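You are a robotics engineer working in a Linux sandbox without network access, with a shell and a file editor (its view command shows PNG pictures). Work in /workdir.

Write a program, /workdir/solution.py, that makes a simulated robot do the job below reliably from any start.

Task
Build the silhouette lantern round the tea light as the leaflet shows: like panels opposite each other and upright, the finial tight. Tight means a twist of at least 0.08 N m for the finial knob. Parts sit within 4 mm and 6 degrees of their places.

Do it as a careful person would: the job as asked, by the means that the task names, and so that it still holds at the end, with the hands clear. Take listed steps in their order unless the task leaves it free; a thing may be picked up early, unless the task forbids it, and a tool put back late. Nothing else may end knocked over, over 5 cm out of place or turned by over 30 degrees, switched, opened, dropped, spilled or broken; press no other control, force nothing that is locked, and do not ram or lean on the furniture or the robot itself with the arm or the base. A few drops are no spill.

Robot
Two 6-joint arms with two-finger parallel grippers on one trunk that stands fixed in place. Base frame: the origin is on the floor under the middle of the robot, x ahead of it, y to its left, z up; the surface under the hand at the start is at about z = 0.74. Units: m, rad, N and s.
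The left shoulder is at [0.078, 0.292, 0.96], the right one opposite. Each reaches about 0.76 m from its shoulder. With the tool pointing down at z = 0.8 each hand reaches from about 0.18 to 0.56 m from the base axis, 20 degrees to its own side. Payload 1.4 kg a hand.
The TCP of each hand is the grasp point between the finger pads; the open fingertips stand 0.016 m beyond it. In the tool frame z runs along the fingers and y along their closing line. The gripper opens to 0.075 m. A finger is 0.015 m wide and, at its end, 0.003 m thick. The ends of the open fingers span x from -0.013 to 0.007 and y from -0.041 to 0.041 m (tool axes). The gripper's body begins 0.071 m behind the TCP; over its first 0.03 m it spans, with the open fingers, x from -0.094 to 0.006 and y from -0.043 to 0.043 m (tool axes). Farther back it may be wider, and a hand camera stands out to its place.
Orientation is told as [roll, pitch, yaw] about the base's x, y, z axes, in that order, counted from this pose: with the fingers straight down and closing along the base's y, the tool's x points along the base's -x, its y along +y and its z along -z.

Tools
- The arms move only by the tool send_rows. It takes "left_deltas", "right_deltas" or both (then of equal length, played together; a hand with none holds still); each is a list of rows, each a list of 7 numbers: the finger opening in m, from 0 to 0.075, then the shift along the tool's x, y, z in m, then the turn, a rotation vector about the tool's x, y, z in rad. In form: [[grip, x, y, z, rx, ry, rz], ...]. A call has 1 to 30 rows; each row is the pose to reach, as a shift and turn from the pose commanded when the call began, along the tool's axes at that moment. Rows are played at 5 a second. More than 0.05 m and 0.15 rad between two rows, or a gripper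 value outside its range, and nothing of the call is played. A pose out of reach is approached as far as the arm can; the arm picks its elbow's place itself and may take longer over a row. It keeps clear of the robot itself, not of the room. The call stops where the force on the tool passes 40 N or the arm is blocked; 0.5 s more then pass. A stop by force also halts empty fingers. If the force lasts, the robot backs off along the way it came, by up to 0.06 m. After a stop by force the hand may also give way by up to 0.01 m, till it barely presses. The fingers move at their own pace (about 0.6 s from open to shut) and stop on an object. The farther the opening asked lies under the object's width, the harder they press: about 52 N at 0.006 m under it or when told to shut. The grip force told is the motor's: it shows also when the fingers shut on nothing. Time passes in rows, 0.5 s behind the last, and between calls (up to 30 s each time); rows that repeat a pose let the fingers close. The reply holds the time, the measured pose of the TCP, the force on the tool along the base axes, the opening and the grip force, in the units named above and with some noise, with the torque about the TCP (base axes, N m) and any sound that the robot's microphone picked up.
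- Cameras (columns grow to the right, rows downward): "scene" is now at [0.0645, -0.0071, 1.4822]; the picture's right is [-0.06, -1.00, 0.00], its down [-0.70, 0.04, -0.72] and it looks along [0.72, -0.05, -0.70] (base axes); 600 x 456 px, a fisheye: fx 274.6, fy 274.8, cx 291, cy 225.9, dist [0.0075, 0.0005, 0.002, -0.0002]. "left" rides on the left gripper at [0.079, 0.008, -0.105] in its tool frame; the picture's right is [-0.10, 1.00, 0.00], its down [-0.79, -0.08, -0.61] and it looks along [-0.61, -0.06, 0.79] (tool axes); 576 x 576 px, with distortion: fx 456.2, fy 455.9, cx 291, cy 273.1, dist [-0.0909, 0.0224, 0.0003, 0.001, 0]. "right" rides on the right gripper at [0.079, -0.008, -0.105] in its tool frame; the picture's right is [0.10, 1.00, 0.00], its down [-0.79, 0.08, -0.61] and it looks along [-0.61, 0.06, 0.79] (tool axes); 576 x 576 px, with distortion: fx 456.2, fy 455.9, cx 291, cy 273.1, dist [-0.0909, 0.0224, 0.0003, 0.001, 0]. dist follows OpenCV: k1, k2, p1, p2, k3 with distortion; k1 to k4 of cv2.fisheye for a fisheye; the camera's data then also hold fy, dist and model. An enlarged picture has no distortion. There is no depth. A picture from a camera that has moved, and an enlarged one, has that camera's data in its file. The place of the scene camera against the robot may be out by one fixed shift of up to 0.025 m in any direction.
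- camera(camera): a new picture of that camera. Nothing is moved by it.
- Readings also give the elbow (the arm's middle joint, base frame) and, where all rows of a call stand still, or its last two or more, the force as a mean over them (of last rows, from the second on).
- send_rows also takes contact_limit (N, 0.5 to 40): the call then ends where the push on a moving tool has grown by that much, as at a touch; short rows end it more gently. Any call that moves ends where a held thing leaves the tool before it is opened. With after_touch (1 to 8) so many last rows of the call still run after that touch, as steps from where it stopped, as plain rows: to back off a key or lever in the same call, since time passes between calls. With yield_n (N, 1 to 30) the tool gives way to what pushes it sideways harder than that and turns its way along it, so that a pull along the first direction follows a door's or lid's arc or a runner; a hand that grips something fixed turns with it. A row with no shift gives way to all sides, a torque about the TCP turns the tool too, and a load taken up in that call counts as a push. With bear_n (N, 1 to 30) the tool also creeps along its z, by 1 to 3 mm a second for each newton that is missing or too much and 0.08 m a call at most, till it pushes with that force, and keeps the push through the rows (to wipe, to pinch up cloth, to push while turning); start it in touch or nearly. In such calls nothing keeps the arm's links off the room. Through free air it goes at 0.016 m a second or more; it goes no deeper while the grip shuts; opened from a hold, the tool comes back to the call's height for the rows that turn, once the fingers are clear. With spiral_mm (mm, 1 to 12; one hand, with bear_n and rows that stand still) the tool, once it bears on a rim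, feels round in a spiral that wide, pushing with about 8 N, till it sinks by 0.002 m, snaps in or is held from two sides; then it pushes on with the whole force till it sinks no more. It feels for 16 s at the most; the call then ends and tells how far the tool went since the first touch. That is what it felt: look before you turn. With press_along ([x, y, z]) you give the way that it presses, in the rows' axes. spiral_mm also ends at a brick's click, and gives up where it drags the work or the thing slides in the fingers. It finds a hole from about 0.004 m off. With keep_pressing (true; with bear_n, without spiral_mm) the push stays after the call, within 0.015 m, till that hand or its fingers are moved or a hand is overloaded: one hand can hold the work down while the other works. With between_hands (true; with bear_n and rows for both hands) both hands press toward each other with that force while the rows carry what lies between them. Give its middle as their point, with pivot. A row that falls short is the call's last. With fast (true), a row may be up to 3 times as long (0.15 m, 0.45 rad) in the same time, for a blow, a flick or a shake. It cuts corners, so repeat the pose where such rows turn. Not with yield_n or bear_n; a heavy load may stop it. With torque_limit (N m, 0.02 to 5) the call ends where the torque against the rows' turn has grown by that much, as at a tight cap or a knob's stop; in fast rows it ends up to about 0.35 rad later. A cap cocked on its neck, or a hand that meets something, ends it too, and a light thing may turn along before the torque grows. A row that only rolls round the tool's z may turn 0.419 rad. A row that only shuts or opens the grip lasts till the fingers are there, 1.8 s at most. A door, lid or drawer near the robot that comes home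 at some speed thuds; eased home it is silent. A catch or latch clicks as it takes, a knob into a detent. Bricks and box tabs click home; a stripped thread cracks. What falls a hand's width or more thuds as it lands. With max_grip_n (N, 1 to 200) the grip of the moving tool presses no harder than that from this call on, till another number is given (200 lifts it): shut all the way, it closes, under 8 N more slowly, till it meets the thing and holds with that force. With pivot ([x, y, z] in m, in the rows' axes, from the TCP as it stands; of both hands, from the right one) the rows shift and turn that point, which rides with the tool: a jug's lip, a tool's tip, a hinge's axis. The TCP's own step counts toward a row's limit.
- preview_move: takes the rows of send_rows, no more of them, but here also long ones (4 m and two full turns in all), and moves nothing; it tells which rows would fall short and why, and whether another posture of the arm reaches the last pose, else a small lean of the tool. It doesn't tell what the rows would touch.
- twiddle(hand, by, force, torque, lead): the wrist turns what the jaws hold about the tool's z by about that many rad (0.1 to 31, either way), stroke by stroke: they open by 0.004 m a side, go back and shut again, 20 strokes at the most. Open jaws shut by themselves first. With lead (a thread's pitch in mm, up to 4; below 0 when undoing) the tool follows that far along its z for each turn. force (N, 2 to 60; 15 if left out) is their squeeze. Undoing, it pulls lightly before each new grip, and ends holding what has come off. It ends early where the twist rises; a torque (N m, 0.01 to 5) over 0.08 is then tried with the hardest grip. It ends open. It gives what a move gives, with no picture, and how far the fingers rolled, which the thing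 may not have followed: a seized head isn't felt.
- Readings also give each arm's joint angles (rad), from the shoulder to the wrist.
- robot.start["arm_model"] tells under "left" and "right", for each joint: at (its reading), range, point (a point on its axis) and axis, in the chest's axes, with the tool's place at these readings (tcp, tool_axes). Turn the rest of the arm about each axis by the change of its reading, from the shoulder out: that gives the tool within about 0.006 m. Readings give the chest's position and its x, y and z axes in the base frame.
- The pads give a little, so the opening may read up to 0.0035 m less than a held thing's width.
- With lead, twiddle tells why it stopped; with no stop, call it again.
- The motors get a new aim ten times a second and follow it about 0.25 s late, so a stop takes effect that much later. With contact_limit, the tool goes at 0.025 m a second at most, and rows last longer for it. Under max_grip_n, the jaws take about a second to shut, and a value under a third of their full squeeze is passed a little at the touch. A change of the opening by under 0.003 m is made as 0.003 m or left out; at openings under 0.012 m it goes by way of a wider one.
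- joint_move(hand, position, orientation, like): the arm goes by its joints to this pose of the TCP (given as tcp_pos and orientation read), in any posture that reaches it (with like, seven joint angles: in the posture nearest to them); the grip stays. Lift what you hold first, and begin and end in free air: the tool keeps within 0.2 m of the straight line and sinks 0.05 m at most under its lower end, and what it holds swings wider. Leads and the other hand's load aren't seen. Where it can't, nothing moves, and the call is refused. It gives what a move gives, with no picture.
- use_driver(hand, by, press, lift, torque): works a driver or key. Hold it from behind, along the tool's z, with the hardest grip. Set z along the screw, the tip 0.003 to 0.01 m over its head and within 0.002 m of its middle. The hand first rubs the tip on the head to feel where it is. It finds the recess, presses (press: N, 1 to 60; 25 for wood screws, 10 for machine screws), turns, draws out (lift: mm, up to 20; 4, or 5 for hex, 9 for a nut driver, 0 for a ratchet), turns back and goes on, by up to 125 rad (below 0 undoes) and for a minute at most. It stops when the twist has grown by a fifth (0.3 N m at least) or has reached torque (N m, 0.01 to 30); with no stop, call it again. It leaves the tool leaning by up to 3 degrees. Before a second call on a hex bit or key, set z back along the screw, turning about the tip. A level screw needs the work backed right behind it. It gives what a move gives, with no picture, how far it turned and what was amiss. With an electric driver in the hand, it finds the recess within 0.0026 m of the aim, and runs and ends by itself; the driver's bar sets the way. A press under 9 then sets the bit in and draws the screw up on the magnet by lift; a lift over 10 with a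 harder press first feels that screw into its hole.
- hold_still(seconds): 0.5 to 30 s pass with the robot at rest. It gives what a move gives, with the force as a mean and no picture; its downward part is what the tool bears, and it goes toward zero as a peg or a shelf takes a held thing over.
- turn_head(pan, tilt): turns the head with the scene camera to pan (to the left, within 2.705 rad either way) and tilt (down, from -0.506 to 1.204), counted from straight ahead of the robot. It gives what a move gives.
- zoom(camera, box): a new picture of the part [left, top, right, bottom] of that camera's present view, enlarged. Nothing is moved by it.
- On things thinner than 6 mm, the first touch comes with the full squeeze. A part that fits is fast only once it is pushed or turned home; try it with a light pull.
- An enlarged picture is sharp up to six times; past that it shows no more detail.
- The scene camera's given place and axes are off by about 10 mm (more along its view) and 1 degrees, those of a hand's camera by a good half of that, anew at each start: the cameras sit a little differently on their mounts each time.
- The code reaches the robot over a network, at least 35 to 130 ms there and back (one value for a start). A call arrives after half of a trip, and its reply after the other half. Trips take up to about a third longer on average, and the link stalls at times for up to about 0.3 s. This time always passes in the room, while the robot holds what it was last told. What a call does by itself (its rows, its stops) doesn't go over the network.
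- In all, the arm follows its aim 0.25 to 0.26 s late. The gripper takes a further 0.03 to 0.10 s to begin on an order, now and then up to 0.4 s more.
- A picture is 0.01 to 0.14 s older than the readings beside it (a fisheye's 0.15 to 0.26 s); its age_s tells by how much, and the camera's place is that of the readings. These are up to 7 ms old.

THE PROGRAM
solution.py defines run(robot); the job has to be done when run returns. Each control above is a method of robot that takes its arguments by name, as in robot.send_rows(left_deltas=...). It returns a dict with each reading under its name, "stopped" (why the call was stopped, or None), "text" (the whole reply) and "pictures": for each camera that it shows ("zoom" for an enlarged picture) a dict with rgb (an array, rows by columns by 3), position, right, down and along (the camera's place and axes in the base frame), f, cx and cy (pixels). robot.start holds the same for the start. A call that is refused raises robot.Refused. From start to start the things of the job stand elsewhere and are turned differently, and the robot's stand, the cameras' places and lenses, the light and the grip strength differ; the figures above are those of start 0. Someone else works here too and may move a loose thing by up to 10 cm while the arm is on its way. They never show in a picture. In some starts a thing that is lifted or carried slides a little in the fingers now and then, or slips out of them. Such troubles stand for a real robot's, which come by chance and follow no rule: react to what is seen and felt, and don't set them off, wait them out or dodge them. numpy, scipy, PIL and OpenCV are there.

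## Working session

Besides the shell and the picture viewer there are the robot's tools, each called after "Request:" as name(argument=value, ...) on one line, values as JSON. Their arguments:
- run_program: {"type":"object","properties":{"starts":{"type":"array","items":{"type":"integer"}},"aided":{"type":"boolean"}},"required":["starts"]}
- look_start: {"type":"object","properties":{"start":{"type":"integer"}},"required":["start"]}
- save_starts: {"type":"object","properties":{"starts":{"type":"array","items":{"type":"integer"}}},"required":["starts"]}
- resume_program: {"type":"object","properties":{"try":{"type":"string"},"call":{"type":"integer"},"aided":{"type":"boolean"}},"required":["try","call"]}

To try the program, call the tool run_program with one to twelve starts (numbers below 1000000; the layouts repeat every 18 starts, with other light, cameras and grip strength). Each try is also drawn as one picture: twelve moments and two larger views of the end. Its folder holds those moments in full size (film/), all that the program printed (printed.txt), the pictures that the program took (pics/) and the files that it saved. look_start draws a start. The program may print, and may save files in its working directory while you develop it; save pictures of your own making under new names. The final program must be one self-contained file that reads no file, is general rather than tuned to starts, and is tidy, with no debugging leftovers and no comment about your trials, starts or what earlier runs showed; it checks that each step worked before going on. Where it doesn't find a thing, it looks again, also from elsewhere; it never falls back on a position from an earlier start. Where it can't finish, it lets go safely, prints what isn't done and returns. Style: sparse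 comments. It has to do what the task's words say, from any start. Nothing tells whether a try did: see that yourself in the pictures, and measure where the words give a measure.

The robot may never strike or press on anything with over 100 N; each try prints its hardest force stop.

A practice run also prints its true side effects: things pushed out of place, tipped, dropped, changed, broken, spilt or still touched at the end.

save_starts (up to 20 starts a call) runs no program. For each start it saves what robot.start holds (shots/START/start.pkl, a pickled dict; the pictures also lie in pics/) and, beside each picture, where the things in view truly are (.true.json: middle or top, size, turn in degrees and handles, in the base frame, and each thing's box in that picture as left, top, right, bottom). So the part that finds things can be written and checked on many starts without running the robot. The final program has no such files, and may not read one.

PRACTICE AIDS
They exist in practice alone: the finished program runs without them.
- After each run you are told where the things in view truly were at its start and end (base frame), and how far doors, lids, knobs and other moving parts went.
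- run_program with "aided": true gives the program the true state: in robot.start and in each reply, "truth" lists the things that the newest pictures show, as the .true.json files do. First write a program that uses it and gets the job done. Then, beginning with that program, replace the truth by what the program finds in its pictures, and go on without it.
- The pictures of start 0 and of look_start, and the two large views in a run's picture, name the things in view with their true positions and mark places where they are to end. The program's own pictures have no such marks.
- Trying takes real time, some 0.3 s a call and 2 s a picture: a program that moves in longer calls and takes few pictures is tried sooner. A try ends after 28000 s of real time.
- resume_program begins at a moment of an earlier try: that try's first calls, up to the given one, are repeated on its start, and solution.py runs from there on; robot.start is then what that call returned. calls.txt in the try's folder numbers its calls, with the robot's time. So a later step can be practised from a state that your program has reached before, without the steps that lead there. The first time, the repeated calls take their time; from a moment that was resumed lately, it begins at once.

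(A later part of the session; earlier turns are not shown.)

```bash
cd /workdir && cat src/i_fit.py
```

```text
# ---------------------------------------------------------------- fitting the parts

class Fitter(Finder):
    def spot(self, arm, part):
        """Finds a standing part from the hand that hovers over it."""
        view, slack = arm.view(corners_of(part), 0.018), part.kind.slack * MM
        lines = [span(2.6 * s, step) if s > 2 * step else [0] for s, step in zip(slack, (0.0012,) * 3 + (0.014,) * 3)]
        if part.name == "panel":
            lines[0], lines[3] = span(0.006, 0.002), span(0.12, 0.02)
        before = part.T
        part.T, _ = seek([view], part, self.bodies(), part.T @ grid(*lines))
        support = self.measure([view], {part: part.kind.slack}, 0.002)
        note("spot", part.name, support, twist_of(inv(before) @ part.T) * 1000)
        if support < 0.45:
            part.T = before
            raise Failed("the %s isn't where it was" % part.name)

    def take(self, part, uses):
        """Has a hand hold the part for one of its uses; tells the arm and that use's place."""
        for arm in self.arms:
            if arm.load is part:
                poses, place = self.best_use(self.open_room(arm, part), part, inv(part.T), uses)[1]
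                break
        else:
            part.T, part.parent, part.seat = part.world(), None, None
            arm, R, grip, (poses, place) = self.plan(part, uses)
            self.pick(arm, part, R, grip)
        self.set_errand(arm, [P @ inv(part.T) for P in poses])
        return arm, place

    def pick(self, arm, part, R, grip):
        kind = part.kind
        part.T = part.T @ R
        self.picks.append((arm, part.T @ grip))
        arm.set_grip(kind.wide, max_grip_n=kind.force)
        above = part.headroom(part.T @ grip) * EZ
        self.go(arm, nudged(part.T @ grip, above))
        self.spot(arm, part)
        arm.reach(nudged(part.T @ grip, above), 2.5 * MM)
        for _ in range(3):
            arm.reach(part.T @ grip, 1.5 * MM, tries=1)
            miss = twist_of(grip @ inv(arm.hand.T) @ part.T)
            if np.linalg.norm(gap(arm.hand.T, part.T @ grip)[:3]) > 0.009:
                arm.rise(part.headroom(arm.hand.T))
                raise Failed("the fingers don't get round the " + part.name)
        arm.set_grip(0)
        arm.play([], rest=3)
        note("take", arm.name, np.round(np.arcsin(grip[0, 2]) / DEG), miss * 1000, arm.width)
        if not -0.006 < arm.width - kind.width < 0.002 or arm.width < 0.0006:
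            arm.set_grip(kind.wide)
            arm.rise(above[2])
            raise Failed("the %s isn't in the fingers" % part.name)
        part.origin = part.T
        part.T = inv(grip) @ twist(miss * [1, 0, 1, 0, 1, 0] if part.name != "roof" else miss)
        part.parent, arm.load = arm.hand, part
        arm.rise(kind.rise + 0.005)

    def bring(self, arm, place, points):
        """Carries the load to a pose over its place and measures it there."""
        part = arm.load
        self.go(arm, place @ inv(part.T))
        self.watch(arm, apply(place, points))
        self.see(arm)

    def see(self, arm, free=None):
        self.look(corners_of(arm.load), free, arm.load)
        if arm.load.support < 0.4:
            raise Failed("the %s isn't seen in the hand" % arm.load.name)

    def line_up(self, arm, place, point, tolerance, tries=3):
        """Holds the load at a pose, till a point of it is seen within tolerance of where it belongs."""
        for _ in range(tries):
            arm.reach(place @ inv(arm.load.T), tolerance, apply(arm.load.T, point), 5)
            self.see(arm)
            miss = apply(arm.load.world(), point) - apply(place, point)
            note("line up", miss * 1000, gap(place, arm.load.world())[3:] * 1000, arm.load.support)
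            if np.abs(miss * [1, 1, 0.5]).max() < tolerance:
                break

    def lift(self, arm, place, height):
        arm.rise(height - gap(place, arm.load.world())[2])

    def release(self, arm):
        part = arm.load
        arm.relax()
        part.T, part.parent, arm.load, arm.errand = part.world(), None, None, []
        arm.set_grip(part.kind.free)
        arm.rise(part.headroom(arm.hand.T))

    def inspect(self, arm, points, free, good, held=None):
        """Looks, if need be from several sides, till what is seen passes a test."""
        tried, expected = [], {body: body.T for body in free}
        for _ in range(3):
            for body in free:
                body.T = expected[body]
            if tried:
                self.watch(arm, points, tried)
            tried.append(self.other(arm).q)
            self.look(points, free, held)
            if good():
                return True
        return False

    def confirm(self, arm, part, place, spread):
        def sits():
            miss = gap(place, part.T)
            note("confirm", part.name, part.support, miss * 1000)
            return part.support > 0.4 and np.linalg.norm(miss[:3]) < 3.5 * MM and np.linalg.norm(miss[3:]) < 5 * DEG

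        part.T = place
        part.fitted = self.inspect(arm, corners_of(part), {part: spread}, sits)
        if part.fitted or part.support > 0.6:
            part.T, part.seat, part.parent = inv(self.base.T) @ part.T, inv(self.base.T) @ place, self.base
        if not part.fitted:
            raise Failed("the %s doesn't sit in its place" % part.name)

    def stir(self, arm, place, radius, force):
        """Feels round with the load while it bears down, so that it can drop into a place that is just beside it."""
        ring = [nudged(place, [radius * np.cos(a), radius * np.sin(a), 0]) for a in np.arange(13) * np.pi / 6]
        arm.press([P @ inv(arm.load.T) for P in ring + [place]], arm.load.T[:3, 3], -force * EZ)

    def fit_light(self, light):
        arm, seat = self.take(light, light_uses(self.base.T))
        self.bring(arm, nudged(seat, 0.03 * EZ), lathe([(19, 0), (19, 18)], 6))

        def seated():
            self.see(arm)
            miss = gap(seat, light.world())
            note("light down", miss * 1000)
            return miss[2] < 4.2 * MM and np.linalg.norm(miss[:2]) < 2.5 * MM

        for radius in (2, 3, 4, 3):
            self.line_up(arm, nudged(seat, 0.011 * EZ), ANY, 1.2 * MM)
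            arm.push(nudged(seat, -MM * EZ), 5, ANY, -EZ, ANY)
            if not seated():
                self.stir(arm, nudged(seat, 2 * MM * EZ), radius * MM, 0.5)
                if not seated():
                    self.lift(arm, seat, 0.012)
                    continue
            self.release(arm)
            return self.confirm(arm, light, seat, [2, 2, 2, 40, 40, 0.1])
        raise Failed("the tea light doesn't go into the ring")

    def fit_post(self, post, corner):
        """Sets a corner of the tilted post into the socket's corner, and rights it from there."""
        arm, (socket, way) = self.take(post, post_uses(self.base.T, corner))
        low, ahead = 5.7 * MM * way, socket[:3, :3] @ unit(way)

        def offset(tag):
            """How far the low corner stands beyond its place, towards the two walls and up (mm)."""
            self.see(arm)
            P = inv(socket) @ post.world()
            note(tag, (apply(P, low) - low) * (way + EZ) * 1000, turn_of(P) * 1000, post.support)
            return (apply(P, low) - low) * (way + EZ) / MM

        def push(aim, tilt, rows, force, start):
            arm.push(nudged(post_pose(socket, way, 0, 0, tilt), socket[:3, :3] @ (aim * (way + EZ)) * MM), rows, low, force, start)

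        sink, weight = 3, 2
        for _ in range(6):
            self.bring(arm, post_pose(socket, way, 3.5, 20), box((-6, 6), (-6, 6), (-20, 0, 20, 50)))
            self.line_up(arm, post_pose(socket, way, 3.5, 5), low, 2 * MM)
            aim, force = np.array([0.5, 0.5, -sink]), -1.2 * EZ
            push(aim - [4, 4, 0], POST_TILT, 4, force, ANY)
            for last in (False, False, True):
                for side in (0.6, -0.6, 0):
                    force, start = 2 * unit(ahead + side * np.cross(EZ, ahead)) - 0.5 * EZ, force
                    push(aim, POST_TILT, 3, force, start)
                beyond = offset("corner")
                short = beyond[:2] < -0.95
                if last or beyond[:2].max() > 2.5 or not short.any() and beyond[2] < -1.5:
                    break
                aim += [*(2 * short), -1.5 * (not short.any())]
            if np.abs(beyond[:2]).max() < 2.5:
                force, start = 1.2 * ahead - weight * EZ, force
                push(aim - 2 * EZ, 0, 10, force, start)
                push(-21 * EZ, 0, 6, -2.5 * EZ, force)
                if offset("down")[2] < -16:
                    self.release(arm)
                    return self.confirm(arm, post, nudged(socket, -0.02 * EZ), [0.5, 0.5, 2, 30, 30, 0.2])
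                weight = min(weight + 1.5, 5)
            else:
                sink = np.clip(sink + (1.5 if beyond[:2].max() > 2.5 else -1), 1, 7)
            self.lift(arm, socket, 0.02)
        raise Failed("the post doesn't go into its socket")

    def fit_panel(self, panel, side):
        """Hooks the tilted panel's low corner into the first post's groove, levels it, swings its other edge
        into the second groove and lets it down."""
        arm, slot = self.take(panel, panel_uses(self.base.T, side))
        posts = [b for b in self.things if b.shape is POST]
        posts = [min(posts, key=lambda p: np.linalg.norm(p.world()[:3, 3] - apply(slot, s * SOCKET * EX))) for s in (-1, 1)]
        first, back = -32.5 * MM * EX, -0.8 * slot[:3, 0]
        loose = {post: [0.3, 0.3, 0.1, 30, 30, 0.2] for post in posts}

        def offsets(tag):
            """How far each edge stands from the middle of its post's top, along the panel and across it (mm)."""
            self.see(arm, loose)
            tops = np.array([apply(inv(panel.world()) @ post.world(), 108 * MM * EZ) for post in posts]) / MM
            note(tag, apply(inv(slot) @ panel.world(), first) * 1000, "tops", *tops[:, :2], np.array([b.support for b in [panel] + posts]))
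            return np.abs(tops[:, 0]) - 32.5, tops[:, 1]

        def hook():
            self.line_up(arm, panel_pose(slot, -26, 0, 93, 12), first, 1.5 * MM)
            arm.carry(panel_pose(slot, -26, 0, 81, 12))
            arm.push(panel_pose(slot, -33, 0, 81, 12), 4, first, back, ANY)
            for _ in range(4):
                along, across = offsets("hook")
                if 1 < along[0] < 4.5 and abs(across[0]) < 1.8:
                    return True
                if along[0] < 4.5 or abs(across[0]) > 5:
                    return False
                arm.push(panel_pose(slot, -33.5, 6 * np.sign(across[0]), 81, 12), 7, first, back)
                arm.push(panel_pose(slot, -35, 0, 81, 12), 5, first, back)

        def centred(z):
            """With one edge in its groove, wipes the other over its post's face till the post drops onto it."""
            for _ in range(5):
                along, across = offsets("centre")
                inside = (along > 1) & (along < 5) & (np.abs(across) < np.where(along < 4.4, 3, 1.6))
                if inside.all():
                    return True
                free = inside.argmin()
                if not inside.any() or along[free] < 4.5 or abs(across[free]) > 6:
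                    return False
                side = 1 if free else -1
                x = np.clip(-0.5 * side - 0.5 * (apply(inv(slot), panel.world()[:3, 3])[0] / MM + 0.5 * side), -1.5, 1.5)
                level = panel_pose(slot, x - 32.5, 0, z)
                for swing in (4.5 * DEG * side * np.sign(across[free]), 0):
                    arm.slide(swung(level, apply(level, side * first), swing * EZ) @ inv(panel.T), 1.5 * MM)

        def lower():
            arm.push(panel_pose(slot, -36, 0, 78), 10, first, back)
            for x, z in ((-33, 76), (-32.5, 45)):
                arm.carry(panel_pose(slot, x, 0, z))
                if not centred(z):
                    return False
            arm.carry(panel_pose(slot, -32.5, 0, 0))
            self.see(arm, loose)
            return gap(slot, panel.world())[2] < 6 * MM

        for _ in range(6):
            self.bring(arm, panel_pose(slot, -26.5, 0, 102, 12), box((-32, 0, 32), (0,), (-20, 0, 30)))
            if hook() and lower():
                self.release(arm)
                return self.confirm(arm, panel, slot, [0.03, 1, 2, 30, 10, 10])
            self.lift(arm, slot, 0.102)
        raise Failed("the panel doesn't go into its grooves")

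    def fit_roof(self, roof):
        arm, seat = self.take(roof, roof_uses(self.base.T))
        self.bring(arm, nudged(seat, 0.025 * EZ), box((-46, 46), (-46, 46), (0, 8)))
        for radius in (2, 4, 5, 5):
            self.line_up(arm, nudged(seat, 0.012 * EZ), ANY, 1.2 * MM)
            arm.push(nudged(seat, -MM * EZ), 5, ANY, -1.5 * EZ, ANY)
            self.stir(arm, nudged(seat, -MM * EZ), radius * MM, 2)
            self.see(arm)
            miss = gap(seat, roof.world())
            note("roof round", miss * 1000)
            if miss[2] + 0.05 * np.abs(miss[3:5]).sum() < 3 * MM:
                self.release(arm)
                return self.confirm(arm, roof, seat, [2, 2, 2, 30, 30, 30])
        raise Failed("the roof doesn't go over the posts")

    def start_finial(self, finial, roof):
        """Sets the finial on the stud and gives it a first turn."""
        arm, top = self.take(finial, finial_uses(roof.world() @ pose(STUD_TOP * EZ)))
        loose = {roof: [2, 2, 0.5, 5, 5, 30]}

        def at(height, angle):
            return pose(apply(roof.world(), (STUD_TOP + height * MM) * EZ), top[:3, :3] @ turn(angle * EZ))

        def clear():
            return min(finial.support, roof.support) > 0.55

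        def seated(tag):
            miss = apply(inv(roof.world()), finial.world()[:3, 3]) - STUD_TOP * EZ
            note(tag, miss * 1000, twist_of(roof.T) * 1000, finial.support, roof.support)
            return np.linalg.norm(miss[:2]) < 1.1 * MM and miss[2] < -0.4 * MM

        def stroke(start, end, force):
            arm.press([at(-1.5, a) @ inv(finial.T) for a in np.linspace(start, end, 13)[1:]], finial.T[:3, 3], -force * EZ)

        def caught():
            """Once turned, the finial may hold the roof: it is only lifted again where it is plainly off the stud."""
            with suppress(Failed):
                stroke(0.7, -0.7, 2)
                if self.inspect(arm, corners_of(finial), loose, clear, finial) and not seated("turned"):
                    stroke(-0.7, 0.9, 0)
                    return False
            return True

        for _ in range(8):
            self.bring(arm, at(15, 0.7), lathe([(11, -20), (11, 0), (13, 15)], 6))
            if not self.inspect(arm, corners_of(finial), loose, clear, finial):
                raise Failed("the finial isn't seen over the roof")
            self.line_up(arm, at(3.5, 0.7), ANY, 0.7 * MM)
            arm.push(at(-3, 0.7), 4, ANY, -EZ, ANY)
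            if self.inspect(arm, corners_of(finial), loose, clear, finial) and seated("down") and caught():
                if arm.load:
                    self.release(arm)
                finial.seat, finial.parent = pose(STUD_TOP * EZ), roof
                finial.T = nudged(finial.seat, -1.2 * MM * EZ)
                return
            self.lift(arm, at(0, 0), 0.015)
        raise Failed("the finial doesn't go on the stud")

    def stroke_range(self, room, hold, middle):
        """The angles between which the hand can turn round the finial with ease."""
        def easy(angle):
            q = room.arm.joints(hold(angle), margin=0.1)
            return q is not None and q[2] > 0.65 and room.clearance(q, KINDS["finial"].wide) > 0.02

        ends = [middle, middle]
        for k, step in enumerate((0.1, -0.1)):
            while abs(ends[k] - middle) < 1.45 and easy(middle) and easy(ends[k] + step):
                ends[k] += step
        return ends

    def plan_strokes(self, finial, roof):
        """The arm, the grip and the middle angle that allow long strokes with little lean."""
        options = []
        for arm in self.arms:
            room = Room(arm, [b for b in self.things if b not in (finial, roof)])
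            bearing = np.arctan2(*(finial.world()[:3, 3] - arm.points[0])[1::-1])
            for cost, grip in finial.kind.holds:
                def hold(angle, height=0):
                    return pose(finial.world()[:3, 3] + height * EZ, turn(angle * EZ)) @ grip

                for middle in bearing + np.array([0, -0.4, 0.4]):
                    ends = self.stroke_range(room, hold, middle)
                    trouble = room.trouble(hold(middle, 0.04), finial.kind.wide) + 0.1 * abs(middle - bearing)
                    options.append((cost + trouble + 2 * (ends[1] - ends[0]), arm, grip, middle, ends))
        return min(options, key=lambda option: option[0])[1:]

    def fit_finial(self, finial):
        """Screws the finial down in strokes, till the fingers slip on it at a twist well above the one asked."""
        roof, = self.parts("roof")
        if finial.parent is not roof:
            self.start_finial(finial, roof)
        arm, grip, angle, ends = self.plan_strokes(finial, roof)
        points, free = np.r_[corners_of(finial), corners_of(roof)], {roof: [2, 2, 0.5, 5, 5, 30], finial: [0.3, 0.3, 0.6, 1, 1, 0.1]}

        def axis(a, centre=None):
            x, y, z = finial.world()[:3, 3]
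            return pose([x, y, z] if centre is None else [*centre[:2, 3], z], turn(a * EZ))

        def check():
            if not self.inspect(arm, points, free, lambda: min(finial.support, roof.support) > 0.45):
                self.things.remove(finial)
                raise Failed("the finial isn't seen on the roof")

        self.set_errand(arm, [axis(a) @ grip for a in np.linspace(*ends, 5)])
        arm.set_grip(finial.kind.wide)
        self.go(arm, nudged(axis(angle) @ grip, 0.035 * EZ))
        self.watch(arm, points)
        check()
        arm.reach(nudged(axis(angle) @ grip, 0.035 * EZ), 2.5 * MM)
        arm.slide(axis(angle) @ grip)
        room = Room(arm, [b for b in self.things if b not in (finial, roof)], self.other(arm))
        ends = self.stroke_range(room, lambda a: axis(a) @ grip, angle)
        note("ends", arm.name, np.round(np.arcsin(grip[0, 2]) / DEG), angle, *ends)
        force = 26
        for _ in range(int(60 / max(ends[0] - ends[1], 0.8))):
            arm.follow(arm.path([axis(a) @ grip for a in np.linspace(angle, ends[0], 18)[1:]]))
            check()
            note("regrip", gap(arm.hand.T, axis(ends[0]) @ grip)[:3] * 1000, (finial.T[:3, 3] - STUD_TOP * EZ) * 1000, twist_of(roof.T) * 1000, finial.support, roof.support)
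            arm.reach(axis(ends[0]) @ grip, 1.8 * MM)
            arm.set_grip(0, max_grip_n=force)
            held, depth, twists = inv(arm.hand.T) @ axis(ends[0]), (STUD_TOP - finial.T[2, 3]) / MM, [0, 0]
            for piece in np.array_split(np.linspace(*ends, 25)[1:], 6 if depth > 5.5 else 1):
                arm.press([axis(a, self.base.T) @ inv(held) for a in piece], held[:3, 3], -EZ)
                angle = piece[-1]
                twists.append(arm.reply[arm.name + "_moment"][2])
                if depth > 5.5 and min(twists[-2:]) > np.median(arm.idle_twists or 0.12) + 0.11:
                    note("tight", np.array(twists), np.median(arm.idle_twists or 0.12))
                    return self.leave_finial(arm, finial, roof, free)
            note("stroke", arm.width, np.array(twists))
            if depth < 5.5:
                arm.idle_twists.append(twists[-1])
            force = min(force + 5 * (depth > 6.8), 40)
            arm.relax()
            arm.set_grip(finial.kind.wide)
        raise Failed("the finial doesn't get tight")

    def leave_finial(self, arm, finial, roof, free):
        """The posts have play in their sockets: stands the lantern straight before letting go."""
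        seat = self.base.T @ pose(ROOF_SEAT * EZ)
        arm.relax()
        for _ in range(3):
            self.look(corners_of(roof), free)
            miss = gap(roof.world(), seat) * [1, 1, 0, 0, 0, 1]
            miss[5] = wrap(miss[5], 90 * DEG)
            note("straighten", miss * 1000)
            if np.linalg.norm(miss[:2]) < 1.5 * MM and abs(miss[5]) < 1.5 * DEG:
                break
            before = arm.hand.T
            arm.slide(nudged(swung(before, roof.world()[:3, 3], miss[3:]), miss[:3]))
            roof.T = inv(self.base.T) @ nudged(roof.world(), miss * 0.7)
        arm.relax()
        arm.set_grip(finial.kind.wide)
        arm.rise(0.035)
        finial.fitted = True
```

```bash
cd /workdir && cat /tmp/fall.py; cat /tmp/t7.py; cat /tmp/t6.py; cat dev/drop.py dev/exp12.py dev/main.py; ls /tmp/*.pkl /tmp/d0.png /tmp/d1.png
```

```text
def key_masks(view, known):
    explained = covered(view, known)
    return {name: np.where(explained, 0.2 + 0.1 * mask, mask) for name, mask in colour_masks(view).items()}


def tumble(views, shape, known, centres, free_height, rng):
    """The pose, of any tilt, at which a shape shows best: many guesses round these centres improve at random,
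    and the worst give way to the best."""
    corners, masks = np.vstack(shape.pieces), [key_masks(view, known) for view in views]
    middle, origin = (corners.min(0) + corners.max(0)) / 2, views[0].eye.world()[:3, 3]

    def rated(R, c, soft):
        height = -((corners - middle) @ R[:, 2].T).min(0)
        floor = np.clip(c[:, 2] - height, *free_height)
        c = origin + (c - origin) * ((floor + height - origin[2]) / (c[:, 2] - origin[2]))[:, None]
        poses = np.tile(np.eye(4), (len(c), 1, 1))
        poses[:, :3, :3], poses[:, :3, 3] = R, c - R @ middle
        merit = 0
        for view, mask in zip(views, masks):
            share = np.prod([colour_share(view, mask, look, look[1] @ R.transpose(0, 2, 1) + poses[:, None, :3, 3])
                             for look in LOOKS[shape] if look[0] != "lit"], 0)
            blur = int(soft * MM * view.f / np.linalg.norm(centres[0] - view.eye.world()[:3, 3]) + 0.5)
            merit += share * (outline_scores(view, shape.edges[::2], poses, max(blur, 1)) if soft else 1)
        return R, c, poses, merit / len(views) * np.exp(-height / 0.25)

    R = Rotation.random(20000, rng).as_matrix()
    c = centres[rng.integers(len(centres), size=len(R))] + rng.normal(size=(len(R), 3)) * np.ptp(corners, axis=0).max() / 8
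    R, c, poses, merit = rated(R, c, 0)
    for soft, count in STAGES:
        keep = np.argsort(-merit)[:count]
        keep = np.repeat(keep, 600 // count)
        R, c, poses, merit = rated(R[keep], c[keep], soft)
        for _ in range(STEPS):
            step = rng.normal(size=(len(R), 6)) * 10 ** rng.uniform(-1, 0, (len(R), 1)) * (rng.random((len(R), 6)) < 0.6)
            new = rated(R @ Rotation.from_rotvec(0.3 * step[:, 3:]).as_matrix(), c + 0.008 * step[:, :3], soft)
            better = new[3] > merit
            for old, value in zip((R, c, poses, merit), new):
                old[better] = value[better]
    return poses[merit.argmax()], merit.max()
STAGES=((3,600),(3,200),(1.5,60),(0.8,20)); STEPS=10

def search_fallen(view, body, area, known):
    tall = [b for b in known if b.shape not in (BASE, RACK, HOLDER)]
    board, leaflet = area
    key = LOOKS[body.shape][body.shape is PANEL][0]
    uv = np.argwhere(ndi.binary_opening(colour_masks(view)[key] & ~ndi.binary_dilation(covered(view, tall), iterations=3), iterations=2))[:, ::-1]
    spots = ground(view, uv, BOARD_TOP + 0.01)
    behind = apply(inv(leaflet), spots)
    spots = spots[(np.abs(apply(inv(board), spots)[:, :2]) < BOARD_HALF + 0.11).all(1) & ((behind[:, 0] < -0.012) | (np.abs(behind[:, 1]) > 0.24))]
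    if len(spots) < 30: return 0, 0
    body.T, merit = tumble([view], body.shape, tall, spots, (BOARD_TOP, BOARD_TOP), np.random.default_rng(SEED))
    body.spread = np.array([2, 2, 2, 50, 50, 50]) * MM
    body.m = rawfit([view], tall + [body], 0.002, [(view, body)]); body.spread = None
    return merit, likeness(view, body, tall + [body])
SEED=0
from dev.off import *
exec(open('/tmp/fall.py').read())
def one(pat):
    meta,f,b=pickle.load(open('/tmp/%s.pkl'%pat,'rb')); job=loads(b)
    view=View(dict(meta,rgb=np.array(Image.open(f).convert('RGB'))),job.head)
    job.things=[b for b in job.things if not isinstance(b,Part) or b.quality>=.6]; ms=[]; out=[]
    for name in ('roof','panel','post','tea light','finial'):
        while len(job.parts(name))<KINDS[name].count:
            part=Part(name,np.eye(4)); t=time.time(); merit,like=search_fallen(view,part,job.area,job.known())
            out.append('%s %.2f %.2f t%d %.0fs'%(name,merit,like,np.degrees(np.arccos(part.T[2,2])),time.time()-t))
            if like<.3: break
            job.things.append(part); ms+=part.m
    print(pat[-3:],' | '.join(out),flush=True)
    im=overlay(view,ms,.65); c=view.pixels(job.base.T[:3,3]).astype(int)
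    return np.array(Image.fromarray(im).crop((c[0]-480,c[1]-250,c[0]+520,c[1]+280)))
if __name__=='__main__':
    import multiprocessing as mp
    with mp.Pool(2) as Q: ims=Q.map(one,['028_start%d'%k for k in range(100,108)],1)
    for k in range(2): Image.fromarray(np.vstack([np.hstack(ims[4*k+2*j:4*k+2*j+2]) for j in range(2)])).save('/tmp/d%d.png'%k)
from dev.off import *
exec(open('/tmp/fall.py').read())
def one(pat):
    r=Run(pat); out=[]
    fs=sorted(glob.glob(r.dir+'/pano*.png'),key=lambda f:int(f.split('pano')[1][:-4]))
    metas=[e[2]['pictures'] for e in r.log if e[0] in('zoom','camera')]
    # rebuild the first survey from the saved panoramas
    class Rob:
        start=r.log[0][2]
    lens=[m['scene'] for m in metas if 'scene' in m][0]; tile=[m['zoom'] for m in metas if 'zoom' in m][0]
    eye=told_pose(lens); P=apply(inv(eye),box((150,720),(-540,540),(750,))); low=(P[:,:2]/P[:,2:]).min(0)
    pic=lambda f:dict(tile,rgb=np.array(Image.open(f).convert('RGB')),f=1250.,cx=-low[0]*1250,cy=-low[1]*1250,call='pano')
    job=Job.__new__(Job); job.arms=[]; job.things=[]; job.trunk=Frame(np.eye(4),shape=TRUNK)
    view=View(pic(fs[0])); board=find_board(view); leaflet=find_leaflet(view,board); job.head,job.area=view.eye,(board,leaflet.T)
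    class R0: n=0
    REC[0]=R0
    job.base=Frame(np.eye(4),shape=BASE); search(view,job.base,job.area,job.known())
    job.things=[job.base,Frame(np.eye(4),parent=job.base,shape=HOLES),Frame(board,shape=BOARD),leaflet]
    for n in ('roof','post','panel'): job.find_more(view,n)
    job.things+=[Frame(pose(p.T[:3,3],level_axes(p.T)),shape=HOLDER) for p in job.parts('panel')]
    feet=np.array([p.T[:3,3] for p in job.parts('post')]); job.rack=pose(feet.mean(0)); job.things.append(Frame(job.rack,shape=RACK))
    job.things=[b for b in job.things if not isinstance(b,Part)]
    view=View(pic(fs[-1]),job.head); t=time.time(); job.find_parts(view)
    print(pat,'%.0fs'%(time.time()-t),[(p.name,round(p.quality,2)) for p in job.things if isinstance(p,Part)])
    pickle.dump((view.meta,fs[-1],dumps(job)),open('/tmp/%s.pkl'%pat,'wb'))
if __name__=='__main__':
    import multiprocessing as mp
    with mp.Pool(2) as Q: Q.map(one,['028_start%d'%k for k in range(100,108)])

# dev only: makes the fingers let go in the middle of a call, as a slip would
DROP = []
_play = Arm.play
def _dropping_play(s, aims, rest=1, **options):
    if DROP and s.load and len(aims) > 1:
        DROP[0][0] -= 1
        if DROP[0][0] < 0 and DROP[0][2] in (None, s.load.name):
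            _, share, _ = DROP.pop(0); r = s.robot; send = r.__getattr__('send_rows'); width = s.load.kind.width
            def fake(**k):
                key = s.name + '_deltas'; rows = [list(x) for x in k[key]]; n = min(int(share * len(rows)), len(rows) - 1)
                rows = rows[:n + 3]
                for x in rows[n:]: x[0] = width + 0.008
                del r.send_rows; send(**{key: rows}); note('DROPPED', s.load.name, n, len(k[key]))
                send(**{key: [[width + 0.008] + [0] * 6] * 3})
                return dict(send(**{key: [[0] * 7] * 8}), stopped='the held thing left the tool')
            r.send_rows = fake
    return _play(s, aims, rest, **options)
Arm.play = _dropping_play

_panorama = panorama
def panorama(robot):
    p = _panorama(robot); Image.fromarray(p['rgb']).save('pano%d.png' % robot.n); p['call'] = 'pano%d' % robot.n; return p
def dev_main(robot):
    job = Job(robot); job.prepare(); B = job.base.T
    rng = np.random.default_rng(int(robot.start['left_tcp_pos'][0] * 1e4))
    for name in ('post', 'post', 'panel', 'panel', 'tea light', 'finial', 'roof'):
        try:
            part = job.parts(name)[rng.integers(len(job.parts(name)))]
            uses = {'tea light': lambda: light_uses(B), 'post': lambda: post_uses(B, CORNERS[rng.integers(4)]), 'panel': lambda: panel_uses(B, [EX, -EX, EY, -EY][rng.integers(4)]),
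                    'roof': lambda: roof_uses(B), 'finial': lambda: finial_uses(B @ pose(.136 * EZ))}[name]()
            arm, R, grip, (poses, pl) = job.plan(part, uses)
            job.pick(arm, part, R, grip)
            DROP.append([0, rng.uniform(0, 0.8), None])
            job.go(arm, max(poses, key=lambda P: P[2, 3]) @ inv(part.T))
        except Failed as e:
            note('TROUBLE', str(e)); DROP.clear()
        job.things.remove(part)
        for arm in job.arms: job.get_clear(arm)
    view = job.overview(); truth = {}
    for t in robot.start['truth'] + sum([x for x in robot.truths[:10]], []): truth.setdefault(t['name'], t)
    shift = B[:3, 3] - truth['lantern base']['centre'] - [0, 0, .01]
    seen = []
    for t in sum(robot.truths[-9:], []):
        if t['name'] in ('corner post', 'fir tree panel', 'butterfly panel', 'battery tea light', 'finial knob', 'lantern roof') and not any(u['name'] == t['name'] and np.linalg.norm(np.subtract(u['centre'], t['centre'])) < .003 for u in seen): seen.append(t)
    checkpoint('end', job); shots = []
    for t in seen:
        point = t['centre'] + shift
        if min([np.linalg.norm(p.T[:2, 3] - point[:2]) for p in job.things if isinstance(p, Part)]) < .006 and t['tilt'] < 12: continue
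        note(t['name'], (point - B[:3, 3]) * 1000, t['yaw'], t['tilt'])
        arm = job.arms[int(point[1] < 0)]; patch = point + box((-55, 55), (-55, 55), (-5, 15)); ways = []; eyes = []
        for k in range(2):
            def fault(q):
                way = unit(point - apply(arm.tool(q), arm.eye.T[:3, 3]))
                return job.unseen(arm, q, patch) + 0.5 * abs(way[2] + 0.75) + sum(max(0, way @ w - 0.6) for w in ways)
            try:
                q = min(job.lookouts(arm, point, (0.23, 0.32)), key=fault); arm.set_grip(OPEN) if arm.grip < OPEN else 0
                job.go(arm, arm.tool(q)); ways.append(unit(point - arm.eye.world()[:3, 3]))
                v = arm.view(patch, 0.01); eyes.append((v.meta['call'], arm.eye.world(), arm.hand.T, arm.hand.shape.made))
            except (Failed, ValueError) as e: note('TROUBLE', str(e))
        shots.append((t, point, eyes))
    pickle.dump(dict(view=view.meta, shots=shots, shift=shift, seen=seen), open('drops.pkl', 'wb'))

_attempt = Job.attempt
def _logged_attempt(s, *a):
    key = '%d' % (11 - len(s.steps))
    while key in STATES: key += '+'
    checkpoint(key, s); return _attempt(s, *a)
Job.attempt = _logged_attempt
_recover = Job.recover
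def _logged_recover(s):
    STATES['r%d' % s.robot.n] = (s.robot.n, dumps(s)); return _recover(s)
Job.recover = _logged_recover
_panorama = panorama
def panorama(robot):
    p = _panorama(robot); Image.fromarray(p['rgb']).save('pano%d.png' % robot.n); p['call'] = 'pano%d' % robot.n; return p
def dev_main(robot):
    if 'STATE' in globals():
        job = restore(robot)
    else:
        job = Job(robot); job.prepare()
    try:
        job.build(); note('DONE', robot.t)
    except Failed as e:
        note('GIVE UP', str(e))
    job.leave()
/tmp/012_start0.pkl
/tmp/012_start8.pkl
/tmp/028_start100.pkl
/tmp/028_start101.pkl
/tmp/028_start102.pkl
/tmp/028_start103.pkl
/tmp/028_start104.pkl
/tmp/028_start105.pkl
/tmp/028_start106.pkl
/tmp/028_start107.pkl
/tmp/d0.png
/tmp/d1.png
/tmp/fing.pkl
/tmp/obs.pkl
/tmp/things18.pkl
/tmp/things19.pkl
/tmp/things20.pkl
/tmp/things21.pkl
/tmp/things22.pkl
/tmp/things23.pkl
/tmp/things25.pkl
/tmp/things28.pkl
/tmp/things29.pkl
/tmp/things30.pkl
/tmp/things31.pkl
/tmp/things32.pkl
```

```bash
cd /workdir && cat dev/harness.py dev/off.py dev/resume.py dev/sum.py dev/ed.py; ls runs | tail -30; df -h /workdir | tail -1
```

```text
# ================= development harness
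import pickle, io, time, base64, zlib, traceback, copy
from PIL import Image, ImageDraw
np.set_printoptions(suppress=True, linewidth=220, precision=2)
LOG = []
FITS = []
class Rec:
    def __init__(s, robot):
        s._r = robot; s.start = robot.start; s.Refused = robot.Refused; s.n = 0; s.truth = robot.start.get('truth'); s.truths = []; s.t = 0
        LOG.append(('start', {}, strip(robot.start)))
    def __getattr__(s, name):
        fn = getattr(s._r, name)
        def call(**k):
            r = fn(**k); s.n += 1
            s.t = r.get('time', s.t)
            if r.get('pictures') and 'truth' in r: s.truth = r['truth']; s.truths.append(s.truth)
            for p in r.get('pictures', {}).values(): p['call'] = s.n
            LOG.append((name, k, strip(r)))
            odd = [l for l in r.get('text', '').split('\n') if name not in ('zoom', 'camera') and not l.startswith(('time', 'left_', 'right_', 'chest', 'head pan', 'left joints', 'right joints'))]
            if odd or r.get('stopped'): print('   [call %d %s] %s | %s' % (s.n, name, r.get('stopped'), ' / '.join(odd)[:400]))
            return r
        return call
def strip(r):
    r = {k: v for k, v in r.items() if k != 'truth'}
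    r['pictures'] = {n: {k: v for k, v in p.items() if k != 'rgb'} for n, p in r.get('pictures', {}).items()}
    return r
class Pk(pickle.Pickler):
    def persistent_id(s, o):
        if isinstance(o, type) and globals().get(o.__name__) is o and o.__module__ == Frame.__module__: return ('g', o.__name__)
        if isinstance(o, Rec): return ('robot',)
        if isinstance(o, np.ndarray) and o.ndim == 3 and o.dtype == np.uint8: return ('img', o.shape)
        if isinstance(o, Shape):
            for n, v in globals().items():
                if v is o: return ('g', n)
            if getattr(o, 'made', None): return ('made',) + o.made
        if isinstance(o, View): return ('view', o.meta, o.eye)
class Up(pickle.Unpickler):
    robot = None; loader = None
    def persistent_load(s, p):
        if p[0] == 'g': return globals()[p[1]]
        if p[0] == 'robot': return Up.robot
        if p[0] == 'img': return np.zeros(p[1], np.uint8)
        if p[0] == 'made': return globals()[p[1]](*p[2])
        if p[0] == 'view': return Up.loader(p[1], p[2]) if Up.loader else None
def dumps(o):
    b = io.BytesIO(); Pk(b).dump(o); return b.getvalue()
def loads(b): return Up(io.BytesIO(b)).load()
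def tagged(name):
    fn = globals()[name]
    def make(*a):
        sh = fn(*a); sh.made = (name, a); return sh
    globals()[name] = make
tagged('gripper_shape'); tagged('finger_shape')
_vi = View.__init__
def _view_init(s, picture, eye=None):
    _vi(s, picture, eye); s.meta = {k: v for k, v in picture.items() if k != 'rgb'}
View.__init__ = _view_init
_fit = fit
def sname(b):
    return next((n for n, v in globals().items() if v is b.shape), getattr(b.shape, 'made', ('?',))[0])
def fit(views, bodies, reach, pairs, **k):
    k['pairs'] = pairs
    for b in bodies: b.shares = {}
    if not str(views[0].meta.get('call')).startswith('pano'): FITS.append(dumps((views, bodies, reach, k)))
    return _fit(views, bodies, reach, **k)
def overlay(view, matches, gamma=.6, scale=1):
    im = Image.fromarray((255 * (view.rgb / 255) ** gamma).astype(np.uint8))
    if scale != 1: im = im.resize((int(im.width * scale), int(im.height * scale)), Image.BICUBIC)
    d = ImageDraw.Draw(im)
    for v, body, E, found, normal, weight, span, noise in matches:
        if v is view:
            uv = v.pixels(apply(body.world(), E[:, :3])); ok = (abs(((uv - found) * normal).sum(1)) < 1.5 * noise) & (weight > .3)
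            for (x, y), o in zip((uv + .5) * scale, ok): d.rectangle([x - .5, y - .5, x + .5, y + .5], fill=(0, 255, 255) if o else (255, 0, 0))
    return np.array(im)
STATES = {}
def checkpoint(name, job):
    STATES[name] = (job.robot.n, dumps(job)); print('## checkpoint', name, 'call', job.robot.n, 't', job.robot.t)
def run(robot):
    rec = Rec(robot); Up.robot = REC[0] = rec; t = time.process_time()
    try:
        dev_main(rec)
    except Exception:
        print(traceback.format_exc())
    finally:
        print('calls', rec.n, 'cpu', round(time.process_time() - t), 'fits', len(FITS))
        open('notes.txt', 'w').write('\n'.join(NOTES) + '\n'); import builtins; builtins.print(NOTES[-2:][0][-300:])
        pickle.dump(dict(log=LOG, fits=FITS, states=STATES, follows=FOLLOWS), open('log.pkl', 'wb'))

def truth_pose(t, lift):
    return pose(np.array(t['centre']) - [0, 0, lift], turn(t['yaw'] * DEG * EZ))
def from_truth(job):
    tr = {}
    for t in job.robot.truth: tr.setdefault(t['name'], []).append(t)
    c = np.mean([t['centre'] for t in tr['corner post']], 0) * [1, 1, 0] + [-.055, -.1995, .775] if 'lantern base' not in tr else np.array(tr['lantern base'][0]['centre']) + [0, 0, .01]; z = c - [0, 0, .026]
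    job.base = Frame(pose(c), shape=BASE)
    job.posts = [Part('post', pose(z + [.055, .132 + .045 * k, 0])) for k in range(4)]
    at = [(.083, -.15), (-.007, -.25), (.083, -.25), (-.007, -.15)]; Q = turn(90 * DEG * EZ)
    job.panels = [Part('panel', pose(z + [x, y, 0], Q)) for x, y in at]
    job.holders = [Frame(pose(z + [x, y, 0], Q), shape=HOLDER) for x, y in at]
    job.rack = Frame(pose(z + [.055, .1995, 0]), shape=RACK)
    job.roof = Part('roof', truth_pose(tr['lantern roof'][0], .027))
    job.light = Part('tea light', truth_pose(tr['battery tea light'][0], .017))
    job.finial = Part('finial', truth_pose(tr['finial knob'][0], .015))
    job.leaflet = Frame(pose(z + [.17, 0, -.009], turn(15 * DEG * EY)), shape=Shape([box((0, 100), (-260, 260), (0, 275))]))
    job.board = Frame(pose(z), shape=BOARD); job.light.T = pose(job.light.T[:3, 3]); job.finial.T = pose(job.finial.T[:3, 3])
    job.things = [job.base, Frame(job.base.T, shape=HOLES), job.board, job.rack, job.leaflet, job.roof, job.light, job.finial] + job.posts + job.panels + job.holders
def true_of(robot, name, near):
    return min(((t['centre'], t['yaw'], t['tilt']) for t in robot.truth if t['name'] == name), key=lambda t: np.linalg.norm(t[0] - near), default=None)

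REC = [None]
NOTES = []
def print(*w): NOTES.append(' '.join(map(str, w)))
def note(*w):
    print('%4d' % REC[0].n, 'f%d' % len(FITS), *[round(float(x), 4 if abs(x) < .08 else 2) if isinstance(x, (float, np.floating)) else np.round(x, 1) if isinstance(x, np.ndarray) and np.abs(x).max() > 1 else x for x in w])

def restore(robot):
    n, b = pickle.loads(zlib.decompress(base64.b64decode(STATE))); robot.n = n
    return loads(b)
FOLLOWS = []
_follow = Arm.follow
def _logged_follow(s, path, loads=None):
    before = s.q, s.motors, s.sag, s.drag; done = _follow(s, path, loads)
    FOLLOWS.append((REC[0].n, s.name, loads is not None, np.array(path), *before, s.aim, s.q, s.motors, s.load is not None)); return done
Arm.follow = _logged_follow
import glob, sys, json, os
sys.path.insert(0, '/workdir')
for _f in sorted(glob.glob('/workdir/src/*.py')) + ['/workdir/dev/harness.py']: exec(compile(open(_f).read(), _f, 'exec'))
from mont import mont
from builtins import print
class Run:
    def __init__(s, pat):
        s.dir = sorted(glob.glob('/workdir/runs/' + pat + '*'))[-1]
        s.__dict__.update(pickle.load(open(s.dir + '/log.pkl', 'rb')))
        s.pics = [(json.load(open(f)), f[:-5] + '.png') for f in sorted(glob.glob(s.dir + '/pics/*zoom.json'), key=lambda f: int(os.path.basename(f).split('_')[0]))]
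        metas = [e[2]['pictures']['zoom'] for e in s.log if e[0] == 'zoom']
        s.file = {m['call']: p[1] for m, p in zip(metas[::-1], s.pics[::-1])}; s.meta = {m['call']: m for m in metas}
    def picture(s, call, m=None): return dict(m or s.meta[call], rgb=np.array(Image.open(s.file.get(call) or '%s/%s.png' % (s.dir, call)).convert('RGB')))
    def load(s, b):
        cache = {}
        def loader(m, eye):
            if (m['call'], id(eye)) not in cache: cache[m['call'], id(eye)] = View(s.picture(m['call'], m), eye)
            return cache[m['call'], id(eye)]
        Up.loader = loader; return loads(b)
    def refit(s, i, **o):
        views, bodies, reach, k = s.load(s.fits[i]); m = _fit(views, bodies, reach, **k)
        return views, bodies, m
    def show(s, idx, out='/tmp/a.png', cols=3, size=None, **o):
        ims = []
        for i in idx:
            views, bodies, m = s.refit(i); ims += [overlay(v, m, **o) for v in views]
            print(i, [v.meta['call'] for v in views], [(sname(b), round(b.support, 2)) for b in bodies if b.shares])
        mont(ims, out, cols, size)
def job_at(r, call):
    k = max((v[0], n) for n, v in r.states.items() if v[0] <= call)[1]; job = r.load(r.states[k][1]); n0 = r.states[k][0]
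    off = len(r.log) - 1 - int([l for l in open(r.dir + '/notes.txt') if l.startswith('calls')][0].split()[1])
    for e in r.log[n0 + off:call + off + 1]:
        if 'left_tcp_pos' in e[2]:
            for a in job.arms: a.note(e[2])
    return job
rawfit = _fit
import sys,pickle,glob,base64,zlib,os
d=sorted(glob.glob('/workdir/runs/'+sys.argv[1]+'*'))[-1]
S=pickle.load(open(d+'/log.pkl','rb'))['states']
if len(sys.argv)<4: print({k:v[0] for k,v in S.items()}); sys.exit()
open('/tmp/state.py','w').write('STATE = %r\n'%base64.b64encode(zlib.compress(pickle.dumps(S[sys.argv[2]]))))
os.system('/workdir/build.sh /tmp/state.py '+' '.join(sys.argv[3:])); print(os.path.basename(d),'call',S[sys.argv[2]][0])
import sys,glob,re
for d in sorted(glob.glob('/workdir/runs/'+sys.argv[1]+'*')):
    L=open(d+'/notes.txt').read().split('\n'); cps=[l.split() for l in L if l.startswith('## checkpoint')]
    end=[l for l in L if l.startswith('calls')]; calls=[int(c[4]) for c in cps]+[int(end[0].split()[1])]
    print(d.split('/')[-1],'DONE' if any(re.search(r'f\d+ DONE',l) for l in L) else 'NOT DONE',end[0],'|',' '.join('%s:%d'%(c[2],b-a) for c,a,b in zip(cps,calls,calls[1:])))
    for l in L:
        m=re.search(r'slid\? \S+ (\S+) (\S+)',l)
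        if re.search(r'TROUBLE|\[call|Error|Failed|Dropped|tight|Refused',l) or m and float(m[2])>float(m[1])+.02 and max(abs(float(x)) for x in l.split("[")[1].split("]")[0].split()[:3])>7 or 'base moved' in l and max(map(lambda x:abs(float(x)),l.split('[')[1][:-1].split()[:2]))>2: print('   ',l[:230])
def sub(p,a,b):
    s=open(p).read(); assert s.count(a)==1,(p,a,s.count(a)); open(p,'w').write(s.replace(a,b))
def cut(p,a,b,new):
    s=open(p).read(); i=s.index(a); j=s.index(b,i) if b else len(s); open(p,'w').write(s[:i]+new+s[j:])
025_start66
025_start70
025_start78
025_start79
026_start67
026_start68
026_start69
026_start71
026_start72
026_start73
026_start74
026_start75
027_start68
027_start71
027_start73
027_start74
027_start75
027_start76
027_start77
027_start80
027_start81
027_start82
028_start100
028_start101
028_start102
028_start103
028_start104
028_start105
028_start106
028_start107
/dev/vda        252G  9.4G   72G  12% /
```

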